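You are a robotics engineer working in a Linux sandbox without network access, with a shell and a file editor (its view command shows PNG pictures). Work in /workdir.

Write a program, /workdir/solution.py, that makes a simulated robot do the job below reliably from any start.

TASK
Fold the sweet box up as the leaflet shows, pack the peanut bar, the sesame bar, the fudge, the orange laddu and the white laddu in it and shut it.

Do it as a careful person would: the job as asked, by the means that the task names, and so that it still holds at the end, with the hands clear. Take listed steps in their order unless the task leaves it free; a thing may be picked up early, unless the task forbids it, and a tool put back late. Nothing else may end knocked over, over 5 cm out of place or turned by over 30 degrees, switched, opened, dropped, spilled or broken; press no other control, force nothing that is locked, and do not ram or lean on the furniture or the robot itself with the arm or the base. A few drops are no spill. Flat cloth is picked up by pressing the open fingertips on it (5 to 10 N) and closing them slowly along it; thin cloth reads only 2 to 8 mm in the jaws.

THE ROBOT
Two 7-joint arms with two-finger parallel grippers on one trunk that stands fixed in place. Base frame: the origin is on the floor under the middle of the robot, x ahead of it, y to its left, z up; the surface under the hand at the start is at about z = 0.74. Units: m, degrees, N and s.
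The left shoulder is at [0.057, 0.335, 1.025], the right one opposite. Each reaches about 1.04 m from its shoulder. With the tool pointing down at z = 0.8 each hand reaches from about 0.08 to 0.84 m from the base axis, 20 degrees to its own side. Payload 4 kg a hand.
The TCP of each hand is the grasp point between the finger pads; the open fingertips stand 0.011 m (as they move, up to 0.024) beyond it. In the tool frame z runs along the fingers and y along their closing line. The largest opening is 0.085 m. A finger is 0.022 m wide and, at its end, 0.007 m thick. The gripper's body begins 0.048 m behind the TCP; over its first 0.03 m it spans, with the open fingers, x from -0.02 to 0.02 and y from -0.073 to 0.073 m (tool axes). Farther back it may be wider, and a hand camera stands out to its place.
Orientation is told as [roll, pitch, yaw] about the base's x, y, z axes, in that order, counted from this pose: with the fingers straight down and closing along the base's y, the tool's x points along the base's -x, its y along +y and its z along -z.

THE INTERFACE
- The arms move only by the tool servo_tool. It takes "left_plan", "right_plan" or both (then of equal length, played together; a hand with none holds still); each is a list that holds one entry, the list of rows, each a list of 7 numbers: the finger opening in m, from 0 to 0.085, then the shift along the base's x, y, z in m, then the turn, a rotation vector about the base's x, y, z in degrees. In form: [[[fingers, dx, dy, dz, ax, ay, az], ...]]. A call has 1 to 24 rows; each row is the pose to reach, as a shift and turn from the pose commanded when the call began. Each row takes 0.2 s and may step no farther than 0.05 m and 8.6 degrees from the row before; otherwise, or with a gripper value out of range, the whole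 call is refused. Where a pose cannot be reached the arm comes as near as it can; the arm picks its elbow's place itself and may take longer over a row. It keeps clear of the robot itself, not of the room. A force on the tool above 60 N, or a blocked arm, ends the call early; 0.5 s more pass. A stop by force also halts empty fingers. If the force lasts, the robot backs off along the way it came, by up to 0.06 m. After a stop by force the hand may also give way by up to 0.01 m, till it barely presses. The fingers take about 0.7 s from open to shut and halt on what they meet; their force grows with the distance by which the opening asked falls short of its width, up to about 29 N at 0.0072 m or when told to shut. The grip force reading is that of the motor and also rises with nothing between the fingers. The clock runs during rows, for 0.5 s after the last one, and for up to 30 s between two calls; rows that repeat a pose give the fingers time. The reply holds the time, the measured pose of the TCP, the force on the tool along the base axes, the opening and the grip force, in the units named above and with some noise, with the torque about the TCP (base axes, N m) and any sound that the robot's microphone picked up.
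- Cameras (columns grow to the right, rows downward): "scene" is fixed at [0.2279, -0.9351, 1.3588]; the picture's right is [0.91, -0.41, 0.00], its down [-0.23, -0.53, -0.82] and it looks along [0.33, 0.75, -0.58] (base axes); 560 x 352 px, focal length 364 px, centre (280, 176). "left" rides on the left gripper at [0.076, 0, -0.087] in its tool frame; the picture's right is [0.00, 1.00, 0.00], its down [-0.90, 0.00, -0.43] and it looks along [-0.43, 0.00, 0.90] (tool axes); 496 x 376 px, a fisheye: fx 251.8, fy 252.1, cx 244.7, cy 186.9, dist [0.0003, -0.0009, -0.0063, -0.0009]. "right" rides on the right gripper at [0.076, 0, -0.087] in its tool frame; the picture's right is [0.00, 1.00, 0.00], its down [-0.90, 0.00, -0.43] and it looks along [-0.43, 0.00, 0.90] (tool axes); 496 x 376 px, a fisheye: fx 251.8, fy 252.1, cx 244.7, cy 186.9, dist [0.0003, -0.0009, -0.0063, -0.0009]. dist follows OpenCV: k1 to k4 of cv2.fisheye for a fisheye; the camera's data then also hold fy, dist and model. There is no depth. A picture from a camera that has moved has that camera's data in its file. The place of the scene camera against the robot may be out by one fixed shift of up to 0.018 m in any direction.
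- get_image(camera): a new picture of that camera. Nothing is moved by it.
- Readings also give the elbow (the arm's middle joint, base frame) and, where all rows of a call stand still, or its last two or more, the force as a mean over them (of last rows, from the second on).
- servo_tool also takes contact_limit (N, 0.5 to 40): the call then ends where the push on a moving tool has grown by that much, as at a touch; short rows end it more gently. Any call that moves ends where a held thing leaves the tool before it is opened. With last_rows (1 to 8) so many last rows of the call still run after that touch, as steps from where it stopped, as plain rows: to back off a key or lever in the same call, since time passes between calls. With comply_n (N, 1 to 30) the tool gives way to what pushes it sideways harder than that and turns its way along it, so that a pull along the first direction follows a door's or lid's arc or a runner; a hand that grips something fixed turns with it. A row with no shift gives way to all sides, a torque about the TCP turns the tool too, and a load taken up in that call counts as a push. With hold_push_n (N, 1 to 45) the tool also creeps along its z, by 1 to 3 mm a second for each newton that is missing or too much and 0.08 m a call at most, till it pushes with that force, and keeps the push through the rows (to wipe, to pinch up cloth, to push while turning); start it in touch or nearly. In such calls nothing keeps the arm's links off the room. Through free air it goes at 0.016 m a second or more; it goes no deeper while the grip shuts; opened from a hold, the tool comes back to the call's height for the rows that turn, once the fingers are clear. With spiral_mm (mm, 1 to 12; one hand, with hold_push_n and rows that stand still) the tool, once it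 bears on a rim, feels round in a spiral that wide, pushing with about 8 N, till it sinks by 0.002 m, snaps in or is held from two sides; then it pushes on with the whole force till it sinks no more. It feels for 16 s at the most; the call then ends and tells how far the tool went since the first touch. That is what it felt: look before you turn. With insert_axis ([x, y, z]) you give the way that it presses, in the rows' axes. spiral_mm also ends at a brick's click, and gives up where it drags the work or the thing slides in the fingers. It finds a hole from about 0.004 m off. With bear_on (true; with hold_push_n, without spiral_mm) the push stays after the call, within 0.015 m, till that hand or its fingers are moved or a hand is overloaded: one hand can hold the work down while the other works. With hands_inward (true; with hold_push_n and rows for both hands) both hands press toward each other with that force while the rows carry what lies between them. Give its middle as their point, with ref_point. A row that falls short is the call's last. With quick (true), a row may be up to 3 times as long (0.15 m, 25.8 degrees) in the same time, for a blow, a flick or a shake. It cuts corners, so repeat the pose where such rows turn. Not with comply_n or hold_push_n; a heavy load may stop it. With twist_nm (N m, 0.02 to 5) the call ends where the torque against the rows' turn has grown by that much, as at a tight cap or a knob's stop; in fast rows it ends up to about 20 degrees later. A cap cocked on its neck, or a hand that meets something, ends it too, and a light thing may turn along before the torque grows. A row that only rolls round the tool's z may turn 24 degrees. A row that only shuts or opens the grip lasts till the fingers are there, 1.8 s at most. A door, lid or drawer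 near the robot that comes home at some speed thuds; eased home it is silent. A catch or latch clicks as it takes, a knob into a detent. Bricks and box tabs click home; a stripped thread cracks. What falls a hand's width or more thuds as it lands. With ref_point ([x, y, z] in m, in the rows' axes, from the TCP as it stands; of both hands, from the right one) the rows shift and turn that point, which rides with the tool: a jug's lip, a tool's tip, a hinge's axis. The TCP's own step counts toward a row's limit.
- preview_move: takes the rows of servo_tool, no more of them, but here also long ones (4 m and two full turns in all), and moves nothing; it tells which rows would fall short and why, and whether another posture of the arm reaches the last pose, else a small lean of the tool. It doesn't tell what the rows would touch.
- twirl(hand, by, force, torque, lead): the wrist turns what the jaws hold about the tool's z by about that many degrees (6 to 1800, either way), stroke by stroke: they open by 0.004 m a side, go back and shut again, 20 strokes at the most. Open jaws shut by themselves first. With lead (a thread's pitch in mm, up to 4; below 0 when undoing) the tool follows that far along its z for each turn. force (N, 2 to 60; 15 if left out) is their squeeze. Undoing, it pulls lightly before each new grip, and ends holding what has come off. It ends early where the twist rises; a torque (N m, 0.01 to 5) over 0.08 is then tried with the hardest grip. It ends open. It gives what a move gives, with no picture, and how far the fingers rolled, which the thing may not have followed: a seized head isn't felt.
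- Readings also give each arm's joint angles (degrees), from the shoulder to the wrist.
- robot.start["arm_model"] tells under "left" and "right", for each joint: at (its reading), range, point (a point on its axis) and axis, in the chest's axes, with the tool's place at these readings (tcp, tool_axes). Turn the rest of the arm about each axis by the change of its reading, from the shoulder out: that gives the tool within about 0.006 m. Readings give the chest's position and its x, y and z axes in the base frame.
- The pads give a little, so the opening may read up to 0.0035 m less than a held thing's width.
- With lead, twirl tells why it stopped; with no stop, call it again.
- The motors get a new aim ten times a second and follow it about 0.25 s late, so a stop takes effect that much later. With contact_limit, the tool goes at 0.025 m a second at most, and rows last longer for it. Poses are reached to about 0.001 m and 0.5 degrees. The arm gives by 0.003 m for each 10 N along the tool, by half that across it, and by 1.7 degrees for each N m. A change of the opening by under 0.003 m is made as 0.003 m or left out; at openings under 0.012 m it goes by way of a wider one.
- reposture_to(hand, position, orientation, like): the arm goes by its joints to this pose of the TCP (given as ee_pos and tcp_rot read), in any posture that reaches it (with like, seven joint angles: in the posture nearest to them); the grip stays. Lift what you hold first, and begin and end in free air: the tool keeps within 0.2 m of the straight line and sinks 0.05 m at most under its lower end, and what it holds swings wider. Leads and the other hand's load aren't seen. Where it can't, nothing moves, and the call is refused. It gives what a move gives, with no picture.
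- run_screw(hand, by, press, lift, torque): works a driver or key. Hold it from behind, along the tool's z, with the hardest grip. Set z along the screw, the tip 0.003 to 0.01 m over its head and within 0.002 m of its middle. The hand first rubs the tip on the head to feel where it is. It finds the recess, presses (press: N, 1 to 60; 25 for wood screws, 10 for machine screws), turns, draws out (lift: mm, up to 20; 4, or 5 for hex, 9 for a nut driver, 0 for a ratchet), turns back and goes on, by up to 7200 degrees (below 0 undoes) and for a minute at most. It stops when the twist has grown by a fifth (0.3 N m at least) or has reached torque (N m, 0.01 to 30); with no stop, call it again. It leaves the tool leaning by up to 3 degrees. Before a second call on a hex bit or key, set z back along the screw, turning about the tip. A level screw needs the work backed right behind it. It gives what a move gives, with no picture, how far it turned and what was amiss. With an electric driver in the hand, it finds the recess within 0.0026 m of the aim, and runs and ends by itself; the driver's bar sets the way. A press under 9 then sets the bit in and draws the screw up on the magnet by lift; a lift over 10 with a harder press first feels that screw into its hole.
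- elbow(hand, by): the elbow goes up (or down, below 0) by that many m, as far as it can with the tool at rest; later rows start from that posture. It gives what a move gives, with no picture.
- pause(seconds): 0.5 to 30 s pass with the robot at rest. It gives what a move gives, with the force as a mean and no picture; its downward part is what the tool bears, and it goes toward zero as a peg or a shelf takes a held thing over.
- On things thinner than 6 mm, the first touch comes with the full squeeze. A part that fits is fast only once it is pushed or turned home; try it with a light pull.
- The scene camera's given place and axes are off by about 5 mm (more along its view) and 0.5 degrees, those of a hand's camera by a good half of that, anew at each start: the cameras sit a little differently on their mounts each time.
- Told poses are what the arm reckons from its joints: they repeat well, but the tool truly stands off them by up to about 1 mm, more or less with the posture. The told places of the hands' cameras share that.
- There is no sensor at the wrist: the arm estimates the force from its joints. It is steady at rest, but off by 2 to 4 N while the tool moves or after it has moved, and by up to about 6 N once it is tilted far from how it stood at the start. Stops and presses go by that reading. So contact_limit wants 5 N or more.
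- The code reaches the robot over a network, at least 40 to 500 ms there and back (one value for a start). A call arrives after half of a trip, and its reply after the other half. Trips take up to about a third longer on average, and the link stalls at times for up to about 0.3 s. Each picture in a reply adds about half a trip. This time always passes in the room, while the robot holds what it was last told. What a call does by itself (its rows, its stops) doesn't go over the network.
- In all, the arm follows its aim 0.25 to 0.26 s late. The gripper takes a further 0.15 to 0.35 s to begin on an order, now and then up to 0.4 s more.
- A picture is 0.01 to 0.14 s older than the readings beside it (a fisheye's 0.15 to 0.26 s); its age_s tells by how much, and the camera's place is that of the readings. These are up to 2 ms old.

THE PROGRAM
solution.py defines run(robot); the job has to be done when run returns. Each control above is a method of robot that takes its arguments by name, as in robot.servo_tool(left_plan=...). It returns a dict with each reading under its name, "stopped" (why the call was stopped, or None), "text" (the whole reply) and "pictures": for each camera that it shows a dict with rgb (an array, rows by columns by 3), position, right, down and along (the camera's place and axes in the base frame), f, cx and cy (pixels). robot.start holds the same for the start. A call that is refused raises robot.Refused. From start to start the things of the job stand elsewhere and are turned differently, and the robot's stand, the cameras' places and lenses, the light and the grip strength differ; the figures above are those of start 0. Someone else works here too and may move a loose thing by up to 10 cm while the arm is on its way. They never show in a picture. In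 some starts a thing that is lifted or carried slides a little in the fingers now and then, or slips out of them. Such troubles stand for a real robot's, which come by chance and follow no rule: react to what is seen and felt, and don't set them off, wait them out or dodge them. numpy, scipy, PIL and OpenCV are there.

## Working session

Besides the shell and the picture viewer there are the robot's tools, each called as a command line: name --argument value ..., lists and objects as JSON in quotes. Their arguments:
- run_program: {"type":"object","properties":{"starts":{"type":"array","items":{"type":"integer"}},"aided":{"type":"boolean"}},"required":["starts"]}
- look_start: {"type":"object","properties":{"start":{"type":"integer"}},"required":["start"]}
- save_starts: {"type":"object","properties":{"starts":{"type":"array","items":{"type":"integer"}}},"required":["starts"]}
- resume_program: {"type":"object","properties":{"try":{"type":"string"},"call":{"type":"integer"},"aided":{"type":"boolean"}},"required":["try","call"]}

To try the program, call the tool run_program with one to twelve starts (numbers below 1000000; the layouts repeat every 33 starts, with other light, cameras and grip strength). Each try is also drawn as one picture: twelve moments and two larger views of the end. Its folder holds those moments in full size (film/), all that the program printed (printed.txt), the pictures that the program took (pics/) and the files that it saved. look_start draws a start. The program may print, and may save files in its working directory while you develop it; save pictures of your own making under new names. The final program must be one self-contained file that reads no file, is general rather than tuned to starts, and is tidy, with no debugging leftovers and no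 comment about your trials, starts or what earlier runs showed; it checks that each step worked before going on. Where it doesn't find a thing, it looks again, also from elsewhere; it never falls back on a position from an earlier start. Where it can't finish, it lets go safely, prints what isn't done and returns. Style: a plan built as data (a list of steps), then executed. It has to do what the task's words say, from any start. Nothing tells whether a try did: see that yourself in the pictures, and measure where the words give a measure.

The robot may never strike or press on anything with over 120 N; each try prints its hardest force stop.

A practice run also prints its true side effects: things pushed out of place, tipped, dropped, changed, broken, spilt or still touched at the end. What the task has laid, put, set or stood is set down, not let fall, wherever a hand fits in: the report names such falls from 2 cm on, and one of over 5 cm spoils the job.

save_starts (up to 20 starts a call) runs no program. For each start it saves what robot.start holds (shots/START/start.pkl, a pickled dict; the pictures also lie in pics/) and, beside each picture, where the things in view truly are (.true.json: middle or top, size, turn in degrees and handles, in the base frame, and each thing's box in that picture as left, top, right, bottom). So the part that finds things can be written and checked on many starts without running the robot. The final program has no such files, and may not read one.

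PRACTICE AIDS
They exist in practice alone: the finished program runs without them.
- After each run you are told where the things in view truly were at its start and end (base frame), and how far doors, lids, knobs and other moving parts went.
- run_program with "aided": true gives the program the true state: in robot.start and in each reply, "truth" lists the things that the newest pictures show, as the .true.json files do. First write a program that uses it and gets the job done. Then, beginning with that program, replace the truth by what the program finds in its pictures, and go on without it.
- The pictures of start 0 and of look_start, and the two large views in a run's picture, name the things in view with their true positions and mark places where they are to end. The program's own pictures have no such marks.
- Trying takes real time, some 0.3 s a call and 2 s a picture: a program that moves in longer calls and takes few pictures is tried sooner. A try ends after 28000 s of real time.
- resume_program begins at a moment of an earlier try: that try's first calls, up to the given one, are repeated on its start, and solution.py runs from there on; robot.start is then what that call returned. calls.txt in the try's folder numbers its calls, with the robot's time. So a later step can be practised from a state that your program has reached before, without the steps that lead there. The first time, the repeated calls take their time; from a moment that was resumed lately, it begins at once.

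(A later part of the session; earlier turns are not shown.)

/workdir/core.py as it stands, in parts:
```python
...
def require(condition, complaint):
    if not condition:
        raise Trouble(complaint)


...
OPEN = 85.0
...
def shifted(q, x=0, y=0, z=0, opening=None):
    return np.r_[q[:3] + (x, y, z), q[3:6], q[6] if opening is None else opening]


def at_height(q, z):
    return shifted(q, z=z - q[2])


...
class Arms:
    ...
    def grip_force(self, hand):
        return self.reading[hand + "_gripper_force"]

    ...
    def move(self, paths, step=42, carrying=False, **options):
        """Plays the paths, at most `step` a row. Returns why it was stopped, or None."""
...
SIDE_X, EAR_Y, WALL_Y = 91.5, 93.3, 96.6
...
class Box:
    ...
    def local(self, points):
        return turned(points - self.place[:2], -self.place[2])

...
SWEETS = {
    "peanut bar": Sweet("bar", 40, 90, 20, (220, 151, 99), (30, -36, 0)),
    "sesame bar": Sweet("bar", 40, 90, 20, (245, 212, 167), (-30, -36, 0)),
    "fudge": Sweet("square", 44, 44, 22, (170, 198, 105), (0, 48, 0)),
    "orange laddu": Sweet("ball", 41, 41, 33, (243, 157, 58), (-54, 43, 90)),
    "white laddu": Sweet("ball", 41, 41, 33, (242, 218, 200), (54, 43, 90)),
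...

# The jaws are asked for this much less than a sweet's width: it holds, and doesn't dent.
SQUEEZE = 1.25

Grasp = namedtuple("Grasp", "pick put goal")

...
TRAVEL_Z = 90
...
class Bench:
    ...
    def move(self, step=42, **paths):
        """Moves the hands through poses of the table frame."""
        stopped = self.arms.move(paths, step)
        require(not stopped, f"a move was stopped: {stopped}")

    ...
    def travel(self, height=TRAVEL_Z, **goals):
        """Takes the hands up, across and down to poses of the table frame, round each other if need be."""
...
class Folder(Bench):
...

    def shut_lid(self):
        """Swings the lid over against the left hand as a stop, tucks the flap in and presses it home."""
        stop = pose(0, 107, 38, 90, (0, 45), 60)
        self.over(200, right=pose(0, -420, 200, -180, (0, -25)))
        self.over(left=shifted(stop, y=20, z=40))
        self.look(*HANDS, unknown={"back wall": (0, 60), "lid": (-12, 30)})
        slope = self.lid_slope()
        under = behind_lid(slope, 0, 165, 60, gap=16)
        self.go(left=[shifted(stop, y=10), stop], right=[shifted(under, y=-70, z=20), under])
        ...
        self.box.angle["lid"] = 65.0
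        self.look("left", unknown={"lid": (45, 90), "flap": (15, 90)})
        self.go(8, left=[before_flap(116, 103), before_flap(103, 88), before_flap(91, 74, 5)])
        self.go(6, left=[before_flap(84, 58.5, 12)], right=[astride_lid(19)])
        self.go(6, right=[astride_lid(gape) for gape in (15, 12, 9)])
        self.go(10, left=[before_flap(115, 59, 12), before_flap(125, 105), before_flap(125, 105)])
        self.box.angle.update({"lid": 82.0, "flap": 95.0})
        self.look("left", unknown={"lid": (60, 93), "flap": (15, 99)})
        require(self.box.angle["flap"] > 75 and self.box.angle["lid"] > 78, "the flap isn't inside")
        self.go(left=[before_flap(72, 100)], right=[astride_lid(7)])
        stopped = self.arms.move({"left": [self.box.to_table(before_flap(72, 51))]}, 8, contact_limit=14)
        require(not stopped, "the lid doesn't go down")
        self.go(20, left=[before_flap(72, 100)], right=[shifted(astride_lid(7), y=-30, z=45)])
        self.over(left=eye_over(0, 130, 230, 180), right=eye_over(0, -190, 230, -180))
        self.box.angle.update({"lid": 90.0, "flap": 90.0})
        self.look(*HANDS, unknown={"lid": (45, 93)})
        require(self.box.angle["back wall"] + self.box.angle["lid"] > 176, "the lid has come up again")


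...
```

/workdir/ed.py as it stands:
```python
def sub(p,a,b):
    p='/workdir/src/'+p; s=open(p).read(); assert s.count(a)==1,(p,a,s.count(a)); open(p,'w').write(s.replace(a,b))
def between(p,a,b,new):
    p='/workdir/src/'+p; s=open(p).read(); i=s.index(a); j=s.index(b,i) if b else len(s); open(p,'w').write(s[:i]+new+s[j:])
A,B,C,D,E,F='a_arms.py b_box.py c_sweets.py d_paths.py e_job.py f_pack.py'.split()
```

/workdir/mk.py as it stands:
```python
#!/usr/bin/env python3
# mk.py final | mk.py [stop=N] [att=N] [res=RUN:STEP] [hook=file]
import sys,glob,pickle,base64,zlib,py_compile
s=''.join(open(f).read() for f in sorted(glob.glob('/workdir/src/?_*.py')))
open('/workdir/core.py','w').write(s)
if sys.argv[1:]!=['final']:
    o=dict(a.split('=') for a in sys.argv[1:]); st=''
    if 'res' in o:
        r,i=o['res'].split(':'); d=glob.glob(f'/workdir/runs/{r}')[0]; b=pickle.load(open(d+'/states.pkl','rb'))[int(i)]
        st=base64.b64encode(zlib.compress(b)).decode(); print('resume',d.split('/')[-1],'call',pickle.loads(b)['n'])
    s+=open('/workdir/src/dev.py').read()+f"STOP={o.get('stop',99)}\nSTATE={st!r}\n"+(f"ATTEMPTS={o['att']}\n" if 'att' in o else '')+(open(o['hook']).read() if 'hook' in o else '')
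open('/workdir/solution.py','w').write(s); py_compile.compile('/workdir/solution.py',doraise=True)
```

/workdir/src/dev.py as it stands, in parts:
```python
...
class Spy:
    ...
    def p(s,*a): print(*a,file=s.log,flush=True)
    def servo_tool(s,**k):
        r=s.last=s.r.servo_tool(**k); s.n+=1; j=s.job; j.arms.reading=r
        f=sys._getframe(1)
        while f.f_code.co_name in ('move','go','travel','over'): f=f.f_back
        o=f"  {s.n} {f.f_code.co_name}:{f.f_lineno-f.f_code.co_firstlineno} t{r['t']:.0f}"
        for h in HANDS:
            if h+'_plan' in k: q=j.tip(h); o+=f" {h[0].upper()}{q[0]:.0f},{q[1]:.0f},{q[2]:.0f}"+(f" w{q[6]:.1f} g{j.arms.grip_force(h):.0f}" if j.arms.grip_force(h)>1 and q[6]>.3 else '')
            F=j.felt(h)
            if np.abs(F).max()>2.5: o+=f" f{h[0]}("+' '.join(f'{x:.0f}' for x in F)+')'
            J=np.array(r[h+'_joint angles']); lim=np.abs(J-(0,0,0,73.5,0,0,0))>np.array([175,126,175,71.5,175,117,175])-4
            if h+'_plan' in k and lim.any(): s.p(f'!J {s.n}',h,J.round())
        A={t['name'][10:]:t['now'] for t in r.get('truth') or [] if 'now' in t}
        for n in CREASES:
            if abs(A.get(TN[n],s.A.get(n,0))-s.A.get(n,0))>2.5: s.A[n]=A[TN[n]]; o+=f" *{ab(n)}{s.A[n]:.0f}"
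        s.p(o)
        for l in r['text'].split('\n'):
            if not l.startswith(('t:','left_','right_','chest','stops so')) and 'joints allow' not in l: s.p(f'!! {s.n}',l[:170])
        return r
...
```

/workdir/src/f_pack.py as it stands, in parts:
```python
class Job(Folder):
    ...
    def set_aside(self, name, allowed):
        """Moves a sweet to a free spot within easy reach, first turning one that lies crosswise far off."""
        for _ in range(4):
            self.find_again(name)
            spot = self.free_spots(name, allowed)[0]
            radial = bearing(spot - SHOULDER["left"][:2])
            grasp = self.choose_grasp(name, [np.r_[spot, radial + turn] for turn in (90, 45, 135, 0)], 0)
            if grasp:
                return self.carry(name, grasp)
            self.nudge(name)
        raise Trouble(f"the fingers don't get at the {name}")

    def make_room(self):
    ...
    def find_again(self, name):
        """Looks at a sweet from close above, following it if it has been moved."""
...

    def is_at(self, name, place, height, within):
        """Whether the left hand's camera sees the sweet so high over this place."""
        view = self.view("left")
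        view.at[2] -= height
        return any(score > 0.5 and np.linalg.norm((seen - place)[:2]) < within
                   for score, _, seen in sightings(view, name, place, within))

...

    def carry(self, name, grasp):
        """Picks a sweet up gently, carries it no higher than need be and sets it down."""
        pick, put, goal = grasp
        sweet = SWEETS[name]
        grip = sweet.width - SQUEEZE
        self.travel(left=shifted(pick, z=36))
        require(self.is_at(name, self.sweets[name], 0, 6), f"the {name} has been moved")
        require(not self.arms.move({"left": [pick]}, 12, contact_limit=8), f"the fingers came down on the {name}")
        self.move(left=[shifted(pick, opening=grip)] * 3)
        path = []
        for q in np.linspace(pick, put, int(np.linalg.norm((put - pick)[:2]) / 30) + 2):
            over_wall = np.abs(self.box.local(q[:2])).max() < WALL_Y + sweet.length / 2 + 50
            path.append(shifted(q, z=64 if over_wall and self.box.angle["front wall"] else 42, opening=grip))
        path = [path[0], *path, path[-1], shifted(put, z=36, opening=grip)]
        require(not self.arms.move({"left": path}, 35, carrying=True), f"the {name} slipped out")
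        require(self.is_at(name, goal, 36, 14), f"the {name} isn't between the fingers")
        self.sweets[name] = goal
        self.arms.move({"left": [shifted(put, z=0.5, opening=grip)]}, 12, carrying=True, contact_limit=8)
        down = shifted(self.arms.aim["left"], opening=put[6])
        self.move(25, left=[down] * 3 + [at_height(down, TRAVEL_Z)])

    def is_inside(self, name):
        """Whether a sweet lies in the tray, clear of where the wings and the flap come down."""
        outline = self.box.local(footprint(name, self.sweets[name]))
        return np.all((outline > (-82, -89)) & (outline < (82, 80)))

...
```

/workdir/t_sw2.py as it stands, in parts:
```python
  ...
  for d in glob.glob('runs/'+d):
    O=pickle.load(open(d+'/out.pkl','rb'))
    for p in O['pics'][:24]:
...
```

```bash
cd /workdir && cat > pv.py <<'E'
import pickle,cv2,numpy as np,sys,glob
# pv.py run n,n,n [scale cols [x0 y0 x1 y1]]
d=sorted(glob.glob('/workdir/runs/'+(sys.argv[1] if sys.argv[1]!='-' else '')+'*'))[-1]; P={p['n']:p for p in pickle.load(open(d+'/out.pkl','rb'))['pics']}
a=sys.argv[3:]; s=float(a[0]) if a else 1; c=int(a[1]) if a else 2; I=[]
for n in map(int,sys.argv[2].split(',')):
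    im=P[n]['pic']['rgb']
    if P[n]['hand']=='scene': im=cv2.copyMakeBorder(im[:,32:528],12,12,0,0,0)
    if len(a)>2: x0,y0,x1,y1=map(int,a[2:]); im=im[y0:y1,x0:x1]
    im=cv2.resize(im,None,fx=s,fy=s,interpolation=cv2.INTER_AREA if s<1 else cv2.INTER_CUBIC); cv2.putText(im,f"{n}{P[n]['hand'][0]}",(2,13),0,.5,(255,0,0),1); I.append(im)
I+=[I[0]*0]*(-len(I)%c); cv2.imwrite('/workdir/tmp/m.png',np.vstack([np.hstack(I[i:i+c]) for i in range(0,len(I),c)])[...,::-1])
E
python3 pv.py 055 262,296,300,307,311 .75 5 100 70 400 376; grep -E '^  (30[6-9]|310|32[2-6]) ' runs/055_start19/log.txt
```

```text
  306 carry:5 t448 L-14,223,46
  308 carry:7 t450 L-15,224,10
  309 carry:8 t451 L-14,223,10 fl(-0 3 2)
  310 carry:14 t454 L-55,43,50
  322 carry:5 t467 L-12,223,46
  324 carry:7 t469 L-12,223,9
  325 carry:8 t470 L-13,223,10
  326 carry:14 t473 L-55,37,49
```

View /workdir/tmp/m.png

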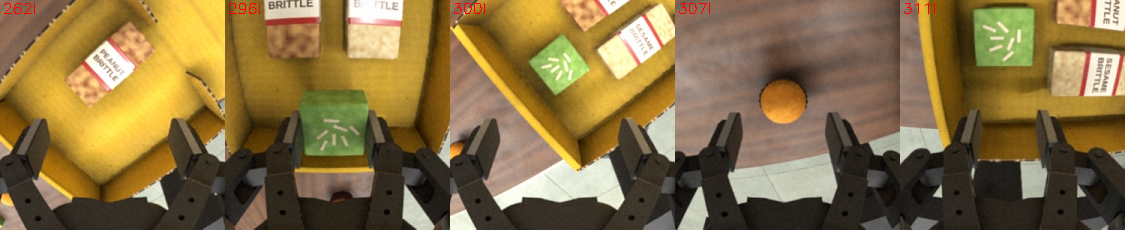

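```bash
cd /workdir && python3 - <<'E'
from ed import *
sub(C,'''# The jaws are asked for this much less than a sweet's width: it holds, and doesn't dent.
SQUEEZE = 1.25

''','''# The jaws are asked for so much less than a sweet's width, in turn, until they bear on it. Fudge dents easily.
SQUEEZES = {"bar": (1.2, 1.3, 1.4, 1.6, 2.0), "square": (1.0, 1.0, 1.1, 1.2, 1.3), "ball": (1.4, 1.6, 1.9, 2.3, 2.8)}

''')
between(F,"    def carry(","    def is_inside",'''    def close_on(self, sweet, pick):
        """Closes the fingers until they just bear on a sweet. Returns the opening asked."""
        for squeeze in SQUEEZES[sweet.shape]:
            self.move(left=[pick] * 2 + [shifted(pick, opening=sweet.width - squeeze)] * 4)
            if 0.9 < self.arms.grip_force("left") < 8:
                break
        return sweet.width - squeeze

    def carry(self, name, grasp):
        """Picks a sweet up, carries it no higher than need be and sets it down."""
        pick, put, goal = grasp
        sweet = SWEETS[name]
        self.travel(left=shifted(pick, z=36))
        require(self.sees(name, self.sweets[name], 0, 6), f"the {name} has been moved")
        require(not self.arms.move({"left": [pick]}, 12, contact_limit=8), f"the fingers came down on the {name}")
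        grip, hover, path = self.close_on(sweet, pick), sweet.height - 3, []
        for q in np.linspace(pick, put, int(np.linalg.norm((put - pick)[:2]) / 30) + 2):
            over_wall = np.abs(self.box.local(q[:2])).max() < WALL_Y + sweet.length / 2 + 50
            path.append(shifted(q, z=64 if over_wall and self.box.angle["front wall"] else 42, opening=grip))
        path = [path[0], *path, path[-1], shifted(put, z=hover, opening=grip)]
        require(not self.arms.move({"left": path}, 35, carrying=True), f"the {name} slipped out")
        require(self.sees(name, goal, hover, 10), f"the {name} isn't between the fingers")
        self.sweets[name] = goal
        self.arms.move({"left": [shifted(put, z=0.5, opening=grip)]}, 12, carrying=True, contact_limit=8)
        down = shifted(self.arms.aim["left"], opening=put[6])
        self.move(25, left=[down] * 3 + [at_height(down, 60), shifted(at_height(down, TRAVEL_Z), opening=OPEN)])
        require(self.sees(name, goal, 0, 10), f"the {name} doesn't lie where it was put")

''')
sub(F,'def is_at(','def sees('); sub(F,'score > 0.5 and','score > 0.42 and')
sub(F,'''            self.carry(name, grasp)
            self.find_again(name)
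        require(self.is_inside(name), f"the {name} doesn't lie in the tray")
''','''            self.carry(name, grasp)
''')
s=open('src/dev.py').read()
s=s.replace("if j.arms.grip_force(h)>1 and q[6]>.3 else","if (j.arms.grip_force(h)>1 and q[6]>.3 and f.f_code.co_name!='carry') or f.f_code.co_name=='close_on' else")
open('src/dev.py','w').write(s)
E
./mk.py res=055_start19:20 att=1
```

```text
resume 055_start19 call 300
```

resume_program --try "055_start19" --call 300 --aided true

```text
start 19: the program ran to its end; ended at 506 s after 45 calls; force stops 0; side effects: wj box lid is still touched; picture: runs/056_start19/film.png
truly, at the start (base frame, m): sweet box middle [0.613, -0.16, 0.741], turned 179.0 degrees; peanut bar middle [0.688, 0.139, 0.75], turned -86.0 degrees; sweet box inside top [0.613, -0.162, 0.743], turned 179.0 degrees; sesame bar middle [0.655, 0.297, 0.75], turned -92.0 degrees; fudge middle [0.493, 0.278, 0.751], turned 94.0 degrees; orange laddu middle [0.519, 0.138, 0.756], turned 178.0 degrees; white laddu middle [0.795, 0.105, 0.756], turned 117.0 degrees; sweet box right side middle [0.496, -0.158, 0.741], turned to 0.0 degrees (shut 90.0, open 0.0); sweet box right front ear middle [0.498, -0.036, 0.741], turned to -0.0 degrees (shut 90.0, open 0.0); sweet box right back ear middle [0.495, -0.28, 0.741], turned to 0.0 degrees (shut 90.0, open 0.0); sweet box front wall middle [0.615, -0.038, 0.741], turned to -0.0 degrees (shut 90.0, open 0.0); sweet box wall top middle [0.615, -0.009, 0.741], turned to -0.0 degrees (shut 90.0, open 0.0); sweet box inner wall middle [0.616, 0.02, 0.741], turned to 0.0 degrees (shut 90.0, open 0.0); sweet box back wall middle [0.612, -0.282, 0.741], turned to -0.0 degrees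 (shut 90.0, open 0.0); sweet box left side middle [0.73, -0.162, 0.741], turned to 0.0 degrees (shut 90.0, open 0.0); sweet box left front ear middle [0.732, -0.039, 0.741], turned to -0.0 degrees (shut 90.0, open 0.0)
truly, at the end (base frame, m): sweet box back wall middle [0.531, -0.183, 0.767], turned to 87.3 degrees (shut 90.0, open 0.0); sweet box lid middle [0.53, -0.094, 0.807], turned to 83.3 degrees (shut 90.0, open 0.0); sweet box left back ear middle [0.594, -0.179, 0.768], turned to 89.4 degrees (shut 90.0, open 0.0); sweet box lid flap middle [0.53, -0.001, 0.801], turned to 92.1 degrees (shut 90.0, open 0.0); sweet box right back ear middle [0.467, -0.179, 0.768], turned to 89.4 degrees (shut 90.0, open 0.0); sweet box wall top middle [0.53, 0.008, 0.793], turned to 78.1 degrees (shut 90.0, open 0.0); sweet box front wall middle [0.53, 0.011, 0.767], turned to 89.6 degrees (shut 90.0, open 0.0); sweet box left lid wing middle [0.618, -0.087, 0.788], turned to 88.6 degrees (shut 90.0, open 0.0); sweet box right lid wing middle [0.444, -0.088, 0.788], turned to 91.0 degrees (shut 90.0, open 0.0); sweet box left side middle [0.622, -0.085, 0.767], turned to 88.6 degrees (shut 90.0, open 0.0); sweet box right side middle [0.438, -0.086, 0.767], turned to 88.6 degrees (shut 90.0, open 0.0); leaflet middle [0.949, -0.205, 0.873], turned -102.0 degrees
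truly, parts that move: sweet box right side turns from 90 (shut) to 0 (open) degrees: 0 at the start, 0 to 88.6 on the way, 88.6 at the end; sweet box right front ear turns from 90 (shut) to 0 (open) degrees: -0 at the start, -0 to -0 on the way, -0 at the end; sweet box right back ear turns from 90 (shut) to 0 (open) degrees: 0 at the start, 0 to 90.1 on the way, 89.4 at the end; sweet box front wall turns from 90 (shut) to 0 (open) degrees: -0 at the start, -0 to 89.6 on the way, 89.6 at the end; sweet box wall top turns from 90 (shut) to 0 (open) degrees: -0 at the start, -0 to 78.1 on the way, 78.1 at the end; sweet box inner wall turns from 90 (shut) to 0 (open) degrees: 0 at the start, 0 to 100.9 on the way, 100.9 at the end; sweet box back wall turns from 90 (shut) to 0 (open) degrees: -0 at the start, -0 to 90.5 on the way, 87.3 at the end; sweet box left side turns from 90 (shut) to 0 (open) degrees: 0 at the start, 0 to 88.6 on the way, 88.6 at the end
```

```bash
cd /workdir && ./lg 1
```

```text
03/09:36
## 056_start19
== 20 pack the orange laddu (call 300, t 441)
301 pack:2 L-36,56,85 *fw90 *wt78 *iw101 *f45 *ns89 *nbe88 *fs89 *ffe90 *fbe89
V303 250 0.84 at [531.3 -85.1 -0. ] err [1.6 0.8 0. ] fw=90/90 bw=25 f=44/45 ns=88/89 nfe=89 nbe=88/88 nwi=89 fs=90/89 ffe=89/90 fbe=89/89 fwi=89
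304 find_again:7 L-46,238,90 *nwi91 *fwi89
S305 orange 0.93 e[0, 1]
A307 0.79 [0 0]
309 close_on:3 L-13,224,10 w40.0 g2 fl(1 2 3)
310 carry:12 L-55,43,43 *bw26
A311 0.68 [-2.  0.]
A314 0.88 [-3.  0.]
== 21 pack the white laddu (call 314, t 458)
V317 251 0.81 at [531. -85.1 0. ] err [1.3 0.8 0.1]
S319 white 0.96 e[0, 1]
A321 0.88 [-3  0]
323 close_on:3 L263,191,14 w40.8 g3
A325 0.73 [1. 0.]
A328 0.87 [-4.  0.]
== 22 shut the lid (call 328, t 478)
V332 269 0.96 at [530.6 -87. -0.1] err [ 0.9 -1.1 -0. ]
334 shut_lid:9 R0,-32,170 *l28
335 shut_lid:12 fl(-1 3 0) R0,-73,69 *bw90 *l44
V336 113 0.88 at [530.5 -86.5 0.1] err [ 0.5 -0.9 0.1] bw=92/90 l=43/44
337 shut_lid:16 fl(-1 4 0) R0,-63,59 *l66
V339 64 0.89 at [531.5 -86.8 0.5] err [ 1.5 -1.6 0.5] l=63/65
340 shut_lid:20 L-1,92,73 *l68 *f101
341 shut_lid:21 L-1,85,58 R0,-62,57 fr(-2 -1 3) *bw87 *l74 *f110
342 shut_lid:22 fl(-1 4 -2) R0,-59,54 w85.0 g2 fr(-3 -2 9) *l81 *f114
343 shut_lid:23 L-1,125,106 *f92
V344 57 0.90 at [530.3 -84.3 0.4] err [-0. 1.1 0.1] l=78/83 f=96/92
XX 344 shut the lid: the flap isn't inside
XX FAILED
```

```bash
cd /workdir; python3 pv.py 056 336,339,344 .7 3
```

```text
(no output)
```

View /workdir/tmp/m.png

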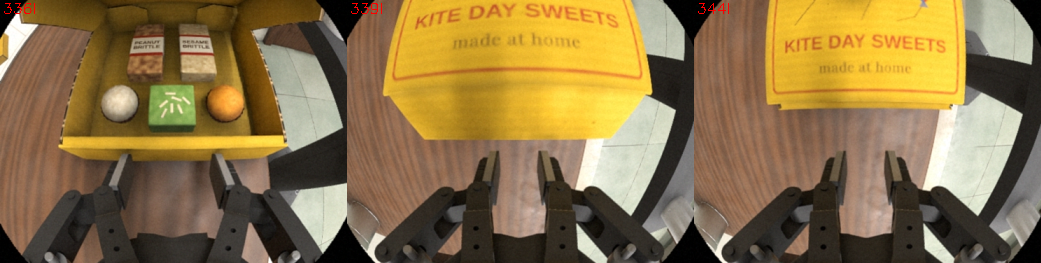

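```bash
cd /workdir && python3 - <<'E'
from ed import *
sub(E,'''self.box.angle["flap"] > 75 and self.box.angle["lid"] > 78,''','''self.box.angle["flap"] > 75 and self.gape() < 13,''')
sub(E,'''self.box.angle["back wall"] + self.box.angle["lid"] > 176,''','''self.gape() < 4,''')
sub(E,'''    def shut_lid(self):''','''    def gape(self):
        return 180 - self.box.angle["back wall"] - self.box.angle["lid"]

    def shut_lid(self):''')
E
./mk.py res=056_start19:22 att=1
```

```text
resume 056_start19 call 328
```

resume_program --try "056_start19" --call 328 --aided true

```text
start 19: the program ran to its end; ended at 515 s after 23 calls; force stops 0; side effects: none; picture: runs/057_start19/film.png
truly, at the start (base frame, m): sweet box middle [0.613, -0.16, 0.741], turned 179.0 degrees; peanut bar middle [0.688, 0.139, 0.75], turned -86.0 degrees; sweet box inside top [0.613, -0.162, 0.743], turned 179.0 degrees; sesame bar middle [0.655, 0.297, 0.75], turned -92.0 degrees; fudge middle [0.493, 0.278, 0.751], turned 94.0 degrees; orange laddu middle [0.519, 0.138, 0.756], turned 178.0 degrees; white laddu middle [0.795, 0.105, 0.756], turned 117.0 degrees; sweet box right side middle [0.496, -0.158, 0.741], turned to 0.0 degrees (shut 90.0, open 0.0); sweet box right front ear middle [0.498, -0.036, 0.741], turned to -0.0 degrees (shut 90.0, open 0.0); sweet box right back ear middle [0.495, -0.28, 0.741], turned to 0.0 degrees (shut 90.0, open 0.0); sweet box front wall middle [0.615, -0.038, 0.741], turned to -0.0 degrees (shut 90.0, open 0.0); sweet box wall top middle [0.615, -0.009, 0.741], turned to -0.0 degrees (shut 90.0, open 0.0); sweet box inner wall middle [0.616, 0.02, 0.741], turned to 0.0 degrees (shut 90.0, open 0.0); sweet box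 back wall middle [0.612, -0.282, 0.741], turned to -0.0 degrees (shut 90.0, open 0.0); sweet box left side middle [0.73, -0.162, 0.741], turned to 0.0 degrees (shut 90.0, open 0.0); sweet box left front ear middle [0.732, -0.039, 0.741], turned to -0.0 degrees (shut 90.0, open 0.0)
truly, at the end (base frame, m): sweet box inside top [0.53, -0.086, 0.743], turned -180.0 degrees; sweet box wall top middle [0.53, 0.009, 0.793], turned to 78.1 degrees (shut 90.0, open 0.0); sweet box front wall middle [0.53, 0.013, 0.767], turned to 89.6 degrees (shut 90.0, open 0.0); sweet box inner wall middle [0.53, 0.006, 0.769], turned to 100.9 degrees (shut 90.0, open 0.0); sweet box lid flap middle [0.53, 0.001, 0.768], turned to 86.7 degrees (shut 90.0, open 0.0); sweet box back wall middle [0.53, -0.182, 0.767], turned to 87.8 degrees (shut 90.0, open 0.0); sweet box lid middle [0.53, -0.091, 0.791], turned to 93.1 degrees (shut 90.0, open 0.0); sweet box right lid wing middle [0.443, -0.088, 0.771], turned to 91.0 degrees (shut 90.0, open 0.0); sweet box right side middle [0.438, -0.084, 0.767], turned to 89.4 degrees (shut 90.0, open 0.0); sweet box left lid wing middle [0.618, -0.088, 0.771], turned to 88.6 degrees (shut 90.0, open 0.0); sweet box left side middle [0.622, -0.084, 0.767], turned to 89.4 degrees (shut 90.0, open 0.0); leaflet middle [0.949, -0.205, 0.873], turned -102.0 degrees
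truly, parts that move: sweet box right side turns from 90 (shut) to 0 (open) degrees: 0 at the start, 0 to 89.4 on the way, 89.4 at the end; sweet box right front ear turns from 90 (shut) to 0 (open) degrees: -0 at the start, -0 to -0 on the way, -0 at the end; sweet box right back ear turns from 90 (shut) to 0 (open) degrees: 0 at the start, 0 to 90.1 on the way, 89.7 at the end; sweet box front wall turns from 90 (shut) to 0 (open) degrees: -0 at the start, -0 to 89.6 on the way, 89.6 at the end; sweet box wall top turns from 90 (shut) to 0 (open) degrees: -0 at the start, -0 to 78.1 on the way, 78.1 at the end; sweet box inner wall turns from 90 (shut) to 0 (open) degrees: 0 at the start, 0 to 100.9 on the way, 100.9 at the end; sweet box back wall turns from 90 (shut) to 0 (open) degrees: -0 at the start, -0 to 90.5 on the way, 87.8 at the end; sweet box left side turns from 90 (shut) to 0 (open) degrees: 0 at the start, 0 to 89.4 on the way, 89.4 at the end
```

```bash
cd /workdir && ./lg 1 | tail -12
```

```text
V339 60 0.77 at [528.8 -86.8 0.1] err [-1.2 -1.6 0.1] l=63/65
340 shut_lid:20 L-1,91,74 fl(1 3 2) *l68 *f103
341 shut_lid:21 L-1,84,59 fl(0 3 1) R0,-61,57 fr(2 -3 2) *bw86 *l74 *f110
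342 shut_lid:22 fl(-1 4 -1) R1,-58,54 w85.0 g2 fr(2 -3 10) *l81 *f114
343 shut_lid:23 L-2,103,59 *l85 *f91
!! 343 stopped in row 3 (right hand): the held thing left the tool; the commanded pose is now the measured one
V345 58 0.92 at [529.4 -84.6 0.3] err [-0.6 0.7 0.3] bw=93/87 l=79/85 f=96/91
!G 347 gap -4
347 shut_lid:28 L0,72,51 fl(3 2 3) *l93 *f87
!G 348 gap 2
V351 148 0.86 at [529.7 -84.2 0.7] err [-0.4 0. 0.7] l=89/93 f=90/87
== DONE t 515
```

```bash
cd /workdir; ./mk.py att=2
```

```text
(no output)
```

run_program --starts '[0,2,5,7,25,28]' --aided true

```text
start 0: the program ran to its end; ended at 106 s after 76 calls; force stops 0; side effects: none; picture: runs/058_start0/film.png
truly, at the start (base frame, m): sweet box middle [0.576, -0.261, 0.741], turned -168.0 degrees; peanut bar middle [0.748, 0.195, 0.75], turned -121.0 degrees; sweet box inside top [0.576, -0.262, 0.743], turned -168.0 degrees; sesame bar middle [0.549, 0.277, 0.75], turned 161.0 degrees; fudge middle [0.521, 0.137, 0.751], turned 123.0 degrees; orange laddu middle [0.523, 0.026, 0.756], turned -5.0 degrees; white laddu middle [0.687, 0.113, 0.756], turned 163.0 degrees; sweet box front wall middle [0.551, -0.141, 0.741], turned to -0.0 degrees (shut 90.0, open 0.0); sweet box right front ear middle [0.437, -0.165, 0.741], turned to -0.0 degrees (shut 90.0, open 0.0); sweet box wall top middle [0.545, -0.113, 0.741], turned to -0.0 degrees (shut 90.0, open 0.0); sweet box right side middle [0.461, -0.285, 0.741], turned to 0.0 degrees (shut 90.0, open 0.0); sweet box inner wall middle [0.539, -0.085, 0.741], turned to 0.0 degrees (shut 90.0, open 0.0); sweet box left front ear middle [0.666, -0.117, 0.741], turned to -0.0 degrees (shut 90.0, open 0.0); sweet box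 left side middle [0.691, -0.237, 0.741], turned to 0.0 degrees (shut 90.0, open 0.0); sweet box back wall middle [0.601, -0.38, 0.741], turned to -0.0 degrees (shut 90.0, open 0.0); sweet box right back ear middle [0.486, -0.404, 0.741], turned to 0.0 degrees (shut 90.0, open 0.0)
truly, at the end (base frame, m): sweet box middle [0.48, -0.223, 0.742], turned 179.0 degrees; peanut bar middle [0.748, 0.195, 0.75], turned -121.0 degrees; sweet box inside top [0.48, -0.225, 0.743], turned 179.0 degrees; sesame bar middle [0.549, 0.277, 0.75], turned 161.0 degrees; fudge middle [0.521, 0.137, 0.751], turned 123.0 degrees; orange laddu middle [0.523, 0.026, 0.756], turned -5.0 degrees; white laddu middle [0.687, 0.113, 0.756], turned 163.0 degrees; sweet box right front ear middle [0.37, -0.105, 0.765], turned to -38.7 degrees (shut 90.0, open 0.0); sweet box right back ear middle [0.366, -0.336, 0.765], turned to -38.7 degrees (shut 90.0, open 0.0); sweet box back wall middle [0.478, -0.345, 0.742], turned to 0.0 degrees (shut 90.0, open 0.0); sweet box right side middle [0.386, -0.221, 0.767], turned to 84.6 degrees (shut 90.0, open 0.0); sweet box left back ear middle [0.589, -0.341, 0.765], turned to -37.1 degrees (shut 90.0, open 0.0); sweet box left side middle [0.575, -0.225, 0.767], turned to 83.2 degrees (shut 90.0, open 0.0); sweet box front wall middle [0.483, -0.101, 0.742], turned to 0.0 degrees (shut 90.0, open 0.0); sweet box wall top middle [0.483, -0.072, 0.742], turned to 0.0 degrees (shut 90.0, open 0.0); sweet box lid middle [0.475, -0.462, 0.742], turned to -0.0 degrees (shut 90.0, open 0.0)
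truly, parts that move: sweet box front wall turns from 90 (shut) to 0 (open) degrees: -0 at the start, -0 to 0.1 on the way, 0 at the end; sweet box right front ear turns from 90 (shut) to 0 (open) degrees: -0 at the start, -78.9 to -0 on the way, -38.7 at the end; sweet box wall top turns from 90 (shut) to 0 (open) degrees: -0 at the start, -0 to -0 on the way, 0 at the end; sweet box right side turns from 90 (shut) to 0 (open) degrees: 0 at the start, 0 to 161.7 on the way, 84.6 at the end; sweet box inner wall turns from 90 (shut) to 0 (open) degrees: 0 at the start, 0 to 0 on the way, -0 at the end; sweet box left front ear turns from 90 (shut) to 0 (open) degrees: -0 at the start, -77.9 to 0.1 on the way, -37.1 at the end; sweet box left side turns from 90 (shut) to 0 (open) degrees: 0 at the start, 0 to 161.1 on the way, 83.2 at the end; sweet box back wall turns from 90 (shut) to 0 (open) degrees: -0 at the start, -0 to -0 on the way, 0 at the end

start 2: the program ran to its end; ended at 134 s after 53 calls; force stops 0; side effects: none; picture: runs/058_start2/film.png
truly, at the start (base frame, m): sweet box middle [0.699, 0.042, 0.741], turned 146.0 degrees; peanut bar middle [0.701, 0.398, 0.75], turned 28.0 degrees; sweet box inside top [0.698, 0.04, 0.743], turned 146.0 degrees; sesame bar middle [0.572, 0.317, 0.75], turned 32.0 degrees; fudge middle [0.706, 0.286, 0.751], turned 118.0 degrees; orange laddu middle [0.493, -0.027, 0.756], turned 18.0 degrees; white laddu middle [0.469, 0.102, 0.756], turned 9.0 degrees; sweet box lid middle [0.565, -0.157, 0.741], turned to 0.0 degrees (shut 90.0, open 0.0); sweet box right lid wing middle [0.475, -0.1, 0.741], turned to 0.0 degrees (shut 90.0, open 0.0); sweet box lid flap middle [0.502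, -0.25, 0.741], turned to 0.0 degrees (shut 90.0, open 0.0); sweet box back wall middle [0.631, -0.06, 0.741], turned to -0.0 degrees (shut 90.0, open 0.0); sweet box right back ear middle [0.534, 0.006, 0.741], turned to 0.0 degrees (shut 90.0, open 0.0); sweet box left lid wing middle [0.652, -0.219, 0.741], turned to 0.0 degrees (shut 90.0, open 0.0); sweet box left back ear middle [0.728, -0.125, 0.741], turned to 0.0 degrees (shut 90.0, open 0.0); sweet box right front ear middle [0.671, 0.209, 0.741], turned to -0.0 degrees (shut 90.0, open 0.0); sweet box right side middle [0.602, 0.107, 0.741], turned to 0.0 degrees (shut 90.0, open 0.0)
truly, at the end (base frame, m): sweet box middle [0.699, 0.042, 0.741], turned 146.0 degrees; peanut bar middle [0.701, 0.398, 0.75], turned 28.0 degrees; sweet box inside top [0.698, 0.04, 0.743], turned 146.0 degrees; sesame bar middle [0.572, 0.317, 0.75], turned 32.0 degrees; fudge middle [0.706, 0.286, 0.751], turned 118.0 degrees; orange laddu middle [0.493, -0.027, 0.756], turned 18.0 degrees; white laddu middle [0.469, 0.102, 0.756], turned 9.0 degrees; sweet box lid flap middle [0.502, -0.25, 0.741], turned to 0.0 degrees (shut 90.0, open 0.0); sweet box right back ear middle [0.534, 0.006, 0.741], turned to 0.0 degrees (shut 90.0, open 0.0); sweet box right side middle [0.602, 0.107, 0.741], turned to 0.0 degrees (shut 90.0, open 0.0); sweet box right lid wing middle [0.475, -0.1, 0.741], turned to 0.0 degrees (shut 90.0, open 0.0); sweet box lid middle [0.565, -0.157, 0.741], turned to 0.0 degrees (shut 90.0, open 0.0); sweet box right front ear middle [0.671, 0.209, 0.741], turned to -0.0 degrees (shut 90.0, open 0.0); sweet box left lid wing middle [0.652, -0.219, 0.741], turned to 0.0 degrees (shut 90.0, open 0.0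); sweet box back wall middle [0.631, -0.06, 0.741], turned to -0.0 degrees (shut 90.0, open 0.0)
truly, parts that move: sweet box lid turns from 90 (shut) to 0 (open) degrees: 0 at the start, 0 to 0 on the way, 0 at the end; sweet box right lid wing turns from 90 (shut) to 0 (open) degrees: 0 at the start, 0 to 0 on the way, 0 at the end; sweet box lid flap turns from 90 (shut) to 0 (open) degrees: 0 at the start, 0 to 0 on the way, 0 at the end; sweet box back wall turns from 90 (shut) to 0 (open) degrees: -0 at the start, -0 to -0 on the way, -0 at the end; sweet box right back ear turns from 90 (shut) to 0 (open) degrees: 0 at the start, 0 to 0 on the way, 0 at the end; sweet box left lid wing turns from 90 (shut) to 0 (open) degrees: 0 at the start, 0 to 0 on the way, 0 at the end; sweet box left back ear turns from 90 (shut) to 0 (open) degrees: 0 at the start, 0 to 0 on the way, 0 at the end; sweet box right front ear turns from 90 (shut) to 0 (open) degrees: -0 at the start, -0 to -0 on the way, -0 at the end

start 5: the program ran to its end; ended at 583 s after 352 calls; force stops 0; side effects: none; picture: runs/058_start5/film.png
truly, at the start (base frame, m): sweet box middle [0.588, -0.304, 0.741], turned 170.0 degrees; peanut bar middle [0.503, 0.052, 0.75], turned -34.0 degrees; sweet box inside top [0.588, -0.306, 0.743], turned 170.0 degrees; sesame bar middle [0.746, -0.006, 0.75], turned 2.0 degrees; fudge middle [0.604, -0.009, 0.751], turned 96.0 degrees; orange laddu middle [0.623, 0.128, 0.756], turned 122.0 degrees; white laddu middle [0.846, 0.07, 0.756], turned 83.0 degrees; sweet box right side middle [0.472, -0.285, 0.741], turned to 0.0 degrees (shut 90.0, open 0.0); sweet box right front ear middle [0.493, -0.164, 0.741],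 turned to -0.0 degrees (shut 90.0, open 0.0); sweet box front wall middle [0.608, -0.183, 0.741], turned to -0.0 degrees (shut 90.0, open 0.0); sweet box right back ear middle [0.452, -0.405, 0.741], turned to 0.0 degrees (shut 90.0, open 0.0); sweet box wall top middle [0.613, -0.155, 0.741], turned to -0.0 degrees (shut 90.0, open 0.0); sweet box inner wall middle [0.618, -0.127, 0.741], turned to 0.0 degrees (shut 90.0, open 0.0); sweet box back wall middle [0.568, -0.425, 0.741], turned to -0.0 degrees (shut 90.0, open 0.0); sweet box left side middle [0.704, -0.323, 0.741], turned to 0.0 degrees (shut 90.0, open 0.0); sweet box left front ear middle [0.724, -0.203, 0.741], turned to -0.0 degrees (shut 90.0, open 0.0)
truly, at the end (base frame, m): sweet box inside top [0.53, -0.173, 0.743], turned 179.0 degrees; sweet box wall top middle [0.531, -0.078, 0.793], turned to 81.8 degrees (shut 90.0, open 0.0); sweet box front wall middle [0.531, -0.075, 0.767], turned to 89.5 degrees (shut 90.0, open 0.0); sweet box inner wall middle [0.53, -0.082, 0.768], turned to 97.3 degrees (shut 90.0, open 0.0); sweet box lid flap middle [0.53, -0.086, 0.767], turned to 87.8 degrees (shut 90.0, open 0.0); sweet box back wall middle [0.529, -0.269, 0.767], turned to 89.1 degrees (shut 90.0, open 0.0); sweet box lid middle [0.53, -0.177, 0.79], turned to 92.3 degrees (shut 90.0, open 0.0); sweet box right lid wing middle [0.442, -0.174, 0.77], turned to 87.9 degrees (shut 90.0, open 0.0); sweet box right side middle [0.438, -0.171, 0.767], turned to 89.4 degrees (shut 90.0, open 0.0); sweet box left lid wing middle [0.617, -0.175, 0.77], turned to 90.0 degrees (shut 90.0, open 0.0); sweet box left side middle [0.621, -0.172, 0.767], turned to 89.4 degrees (shut 90.0, open 0.0)
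truly, parts that move: sweet box right side turns from 90 (shut) to 0 (open) degrees: 0 at the start, 0 to 161.4 on the way, 89.4 at the end; sweet box right front ear turns from 90 (shut) to 0 (open) degrees: -0 at the start, -78.2 to 133.2 on the way, 89.6 at the end; sweet box front wall turns from 90 (shut) to 0 (open) degrees: -0 at the start, -8.1 to 92 on the way, 89.5 at the end; sweet box right back ear turns from 90 (shut) to 0 (open) degrees: 0 at the start, -78.2 to 172 on the way, 89.5 at the end; sweet box wall top turns from 90 (shut) to 0 (open) degrees: -0 at the start, -0 to 85.6 on the way, 81.8 at the end; sweet box inner wall turns from 90 (shut) to 0 (open) degrees: 0 at the start, 0 to 108.9 on the way, 97.3 at the end; sweet box back wall turns from 90 (shut) to 0 (open) degrees: -0 at the start, -2.5 to 90.5 on the way, 89.1 at the end; sweet box left side turns from 90 (shut) to 0 (open) degrees: 0 at the start, 0 to 161 on the way, 89.4 at the end

start 7: the program ran to its end; ended at 329 s after 183 calls; force stops 0; side effects: none; picture: runs/058_start7/film.png
truly, at the start (base frame, m): sweet box middle [0.617, -0.252, 0.741], turned 170.0 degrees; peanut bar middle [0.711, 0.009, 0.75], turned 177.0 degrees; sweet box inside top [0.617, -0.253, 0.743], turned 170.0 degrees; sesame bar middle [0.574, 0.138, 0.75], turned 110.0 degrees; fudge middle [0.498, 0.004, 0.751], turned 4.0 degrees; orange laddu middle [0.581, 0.048, 0.756], turned 95.0 degrees; white laddu middle [0.461, 0.141, 0.756], turned -33.0 degrees; sweet box right side middle [0.502, -0.231, 0.741], turned to 0.0 degrees (shut 90.0, open 0.0); sweet box right front ear middle [0.524, -0.11, 0.741], turned to -0.0 degrees (shut 90.0, open 0.0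); sweet box right back ear middle [0.48, -0.351, 0.741], turned to 0.0 degrees (shut 90.0, open 0.0); sweet box front wall middle [0.639, -0.131, 0.741], turned to -0.0 degrees (shut 90.0, open 0.0); sweet box wall top middle [0.644, -0.103, 0.741], turned to -0.0 degrees (shut 90.0, open 0.0); sweet box back wall middle [0.595, -0.372, 0.741], turned to -0.0 degrees (shut 90.0, open 0.0); sweet box inner wall middle [0.649, -0.075, 0.741], turned to 0.0 degrees (shut 90.0, open 0.0); sweet box left side middle [0.732, -0.273, 0.741], turned to 0.0 degrees (shut 90.0, open 0.0); sweet box right lid wing middle [0.469, -0.472, 0.741], turned to 0.0 degrees (shut 90.0, open 0.0)
truly, at the end (base frame, m): sweet box middle [0.53, -0.226, 0.742], turned -180.0 degrees; peanut bar middle [0.71, 0.017, 0.75], turned 171.0 degrees; sweet box inside top [0.53, -0.227, 0.743], turned -180.0 degrees; sesame bar middle [0.574, 0.138, 0.75], turned 110.0 degrees; fudge middle [0.499, 0.213, 0.751], turned -15.0 degrees; orange laddu middle [0.581, 0.048, 0.756], turned 95.0 degrees; white laddu middle [0.461, 0.141, 0.756], turned -33.0 degrees; sweet box inner wall middle [0.53, -0.113, 0.806], turned to 56.9 degrees (shut 90.0, open 0.0); sweet box wall top middle [0.53, -0.096, 0.785], turned to 27.0 degrees (shut 90.0, open 0.0); sweet box front wall middle [0.53, -0.113, 0.761], turned to 50.8 degrees (shut 90.0, open 0.0); sweet box back wall middle [0.53, -0.348, 0.741], turned to -0.0 degrees (shut 90.0, open 0.0); sweet box right front ear middle [0.465, -0.129, 0.77], turned to 82.8 degrees (shut 90.0, open 0.0); sweet box left front ear middle [0.595, -0.129, 0.77], turned to 83.1 degrees (shut 90.0, open 0.0); sweet box right back ear middle [0.419, -0.341, 0.765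], turned to -38.3 degrees (shut 90.0, open 0.0); sweet box left back ear middle [0.639, -0.343, 0.766], turned to -30.4 degrees (shut 90.0, open 0.0); sweet box right side middle [0.436, -0.226, 0.767], turned to 84.4 degrees (shut 90.0, open 0.0)
truly, parts that move: sweet box right side turns from 90 (shut) to 0 (open) degrees: 0 at the start, 0 to 161.6 on the way, 84.4 at the end; sweet box right front ear turns from 90 (shut) to 0 (open) degrees: -0 at the start, -78.9 to 133.7 on the way, 82.8 at the end; sweet box right back ear turns from 90 (shut) to 0 (open) degrees: 0 at the start, -78.9 to 0 on the way, -38.3 at the end; sweet box front wall turns from 90 (shut) to 0 (open) degrees: -0 at the start, -5.8 to 91.1 on the way, 50.8 at the end; sweet box wall top turns from 90 (shut) to 0 (open) degrees: -0 at the start, -0 to 53.9 on the way, 27 at the end; sweet box back wall turns from 90 (shut) to 0 (open) degrees: -0 at the start, -2.1 to -0 on the way, -0 at the end; sweet box inner wall turns from 90 (shut) to 0 (open) degrees: 0 at the start, 0 to 100.2 on the way, 56.9 at the end; sweet box left side turns from 90 (shut) to 0 (open) degrees: 0 at the start, 0 to 161.2 on the way, 89.5 at the end

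start 25: the program ran to its end; ended at 423 s after 281 calls; force stops 1, the hardest at 60 N; side effects: none; picture: runs/058_start25/film.png
truly, at the start (base frame, m): sweet box middle [0.649, -0.227, 0.741], turned -180.0 degrees; peanut bar middle [0.791, 0.273, 0.75], turned 2.0 degrees; sweet box inside top [0.649, -0.228, 0.743], turned -180.0 degrees; sesame bar middle [0.796, 0.085, 0.75], turned 179.0 degrees; fudge middle [0.968, 0.068, 0.751], turned -98.0 degrees; orange laddu middle [0.728, 0.105, 0.756], turned -65.0 degrees; white laddu middle [0.714, 0.24, 0.756], turned 57.0 degrees; sweet box right front ear middle [0.531, -0.105, 0.741], turned to -0.0 degrees (shut 90.0, open 0.0); sweet box right side middle [0.532, -0.227, 0.741], turned to 0.0 degrees (shut 90.0, open 0.0); sweet box front wall middle [0.648, -0.104, 0.741], turned to -0.0 degrees (shut 90.0, open 0.0); sweet box wall top middle [0.648, -0.075, 0.741], turned to -0.0 degrees (shut 90.0, open 0.0); sweet box inner wall middle [0.648, -0.047, 0.741], turned to 0.0 degrees (shut 90.0, open 0.0); sweet box right back ear middle [0.533, -0.349, 0.741], turned to 0.0 degrees (shut 90.0, open 0.0)
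truly, at the end (base frame, m): sweet box middle [0.585, -0.098, 0.741], turned 179.0 degrees; peanut bar middle [0.616, -0.135, 0.753], turned -1.0 degrees; sweet box inside top [0.585, -0.1, 0.743], turned 179.0 degrees; sesame bar middle [0.556, -0.134, 0.753], turned 179.0 degrees; fudge middle [0.968, 0.068, 0.751], turned -98.0 degrees; orange laddu middle [0.728, 0.105, 0.756], turned -65.0 degrees; white laddu middle [0.714, 0.24, 0.756], turned 57.0 degrees; sweet box right lid wing middle [0.494, -0.315, 0.825], turned to 85.8 degrees (shut 90.0, open 0.0); sweet box lid flap middle [0.581, -0.411, 0.865], turned to 45.0 degrees (shut 90.0, open 0.0); sweet box lid middle [0.583, -0.322, 0.805], turned to -1.1 degrees (shut 90.0, open 0.0); sweet box right back ear middle [0.521, -0.191, 0.767], turned to 88.7 degrees (shut 90.0, open 0.0); sweet box left lid wing middle [0.67, -0.317, 0.825], turned to 88.8 degrees (shut 90.0, open 0.0); sweet box back wall middle [0.584, -0.217, 0.753], turned to 27.1 degrees (shut 90.0, open 0.0); sweet box right side middle [0.493, -0.097, 0.767], turned to 89.4 degrees (shut 90.0, open 0.0); sweet box left back ear middle [0.648, -0.193, 0.768], turned to 88.5 degrees (shut 90.0, open 0.0); sweet box left side middle [0.677, -0.099, 0.767], turned to 88.8 degrees (shut 90.0, open 0.0)
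truly, parts that move: sweet box right front ear turns from 90 (shut) to 0 (open) degrees: -0 at the start, -78.9 to 132.2 on the way, 89.6 at the end; sweet box right side turns from 90 (shut) to 0 (open) degrees: 0 at the start, 0 to 161.5 on the way, 89.4 at the end; sweet box front wall turns from 90 (shut) to 0 (open) degrees: -0 at the start, -6.3 to 91.9 on the way, 89.5 at the end; sweet box wall top turns from 90 (shut) to 0 (open) degrees: -0 at the start, -0 to 97.3 on the way, 82.3 at the end; sweet box inner wall turns from 90 (shut) to 0 (open) degrees: 0 at the start, 0 to 109.2 on the way, 96.8 at the end; sweet box right back ear turns from 90 (shut) to 0 (open) degrees: 0 at the start, -78.9 to 172 on the way, 88.7 at the end; sweet box lid turns from 90 (shut) to 0 (open) degrees: 0 at the start, -1.1 to 10.7 on the way, -1.1 at the end; sweet box back wall turns from 90 (shut) to 0 (open) degrees: -0 at the start, -2.2 to 89.3 on the way, 27.1 at the end

start 28: the program ran to its end; ended at 439 s after 272 calls; force stops 0; side effects: none; picture: runs/058_start28/film.png
truly, at the start (base frame, m): sweet box middle [0.578, -0.043, 0.741], turned -175.0 degrees; peanut bar middle [0.718, 0.148, 0.75], turned 42.0 degrees; sweet box inside top [0.578, -0.045, 0.743], turned -175.0 degrees; sesame bar middle [0.894, 0.159, 0.75], turned -14.0 degrees; fudge middle [0.773, 0.291, 0.751], turned 177.0 degrees; orange laddu middle [0.611, 0.351, 0.756], turned -93.0 degrees; white laddu middle [0.564, 0.218, 0.756], turned 1.0 degrees; sweet box right side middle [0.462, -0.054, 0.741], turned to 0.0 degrees (shut 90.0, open 0.0); sweet box right back ear middle [0.473, -0.176, 0.741], turned to 0.0 degrees (shut 90.0, open 0.0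); sweet box back wall middle [0.59, -0.165, 0.741], turned to -0.0 degrees (shut 90.0, open 0.0); sweet box right front ear middle [0.45, 0.068, 0.741], turned to -0.0 degrees (shut 90.0, open 0.0); sweet box right lid wing middle [0.495, -0.295, 0.741], turned to 0.0 degrees (shut 90.0, open 0.0); sweet box lid middle [0.601, -0.281, 0.741], turned to 0.0 degrees (shut 90.0, open 0.0); sweet box front wall middle [0.567, 0.078, 0.741], turned to -0.0 degrees (shut 90.0, open 0.0); sweet box wall top middle [0.564, 0.107, 0.741], turned to -0.0 degrees (shut 90.0, open 0.0); sweet box left side middle [0.695, -0.032, 0.741], turned to 0.0 degrees (shut 90.0, open 0.0)
truly, at the end (base frame, m): sweet box middle [0.53, -0.095, 0.741], turned 180.0 degrees; peanut bar middle [0.56, -0.132, 0.753], turned -1.0 degrees; sweet box inside top [0.53, -0.097, 0.743], turned 180.0 degrees; sesame bar middle [0.979, 0.132, 0.75], turned -13.0 degrees; fudge middle [0.773, 0.291, 0.751], turned 177.0 degrees; orange laddu middle [0.611, 0.351, 0.756], turned -93.0 degrees; white laddu middle [0.564, 0.218, 0.756], turned 1.0 degrees; sweet box right lid wing middle [0.438, -0.313, 0.825], turned to 80.8 degrees (shut 90.0, open 0.0); sweet box lid flap middle [0.528, -0.408, 0.866], turned to 45.6 degrees (shut 90.0, open 0.0); sweet box lid middle [0.529, -0.319, 0.805], turned to -1.1 degrees (shut 90.0, open 0.0); sweet box right back ear middle [0.458, -0.189, 0.774], turned to 88.2 degrees (shut 90.0, open 0.0); steel canister lid middle [1.025, 0.369, 0.85], turned 0.0 degrees; sweet box left lid wing middle [0.616, -0.314, 0.825], turned to 89.2 degrees (shut 90.0, open 0.0); sweet box back wall middle [0.529, -0.215, 0.753], turned to 27.3 degrees (shut 90.0, open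 0.0); steel canister middle [1.025, 0.37, 0.798], turned 0.0 degrees; sweet box right side middle [0.431, -0.095, 0.766], turned to 74.2 degrees (shut 90.0, open 0.0)
truly, parts that move: sweet box right side turns from 90 (shut) to 0 (open) degrees: 0 at the start, 0 to 161.4 on the way, 74.2 at the end; sweet box right back ear turns from 90 (shut) to 0 (open) degrees: 0 at the start, -78.9 to 172 on the way, 88.2 at the end; sweet box back wall turns from 90 (shut) to 0 (open) degrees: -0 at the start, -2.1 to 27.3 on the way, 27.3 at the end; sweet box right front ear turns from 90 (shut) to 0 (open) degrees: -0 at the start, -78.9 to -0 on the way, -39.3 at the end; sweet box right lid wing turns from 90 (shut) to 0 (open) degrees: 0 at the start, 0 to 172 on the way, 80.8 at the end; sweet box lid turns from 90 (shut) to 0 (open) degrees: 0 at the start, -1.1 to 9.8 on the way, -1.1 at the end; sweet box front wall turns from 90 (shut) to 0 (open) degrees: -0 at the start, -6.7 to 92.8 on the way, 89.4 at the end; sweet box wall top turns from 90 (shut) to 0 (open) degrees: -0 at the start, -0 to 98.4 on the way, 83.8 at the end
```

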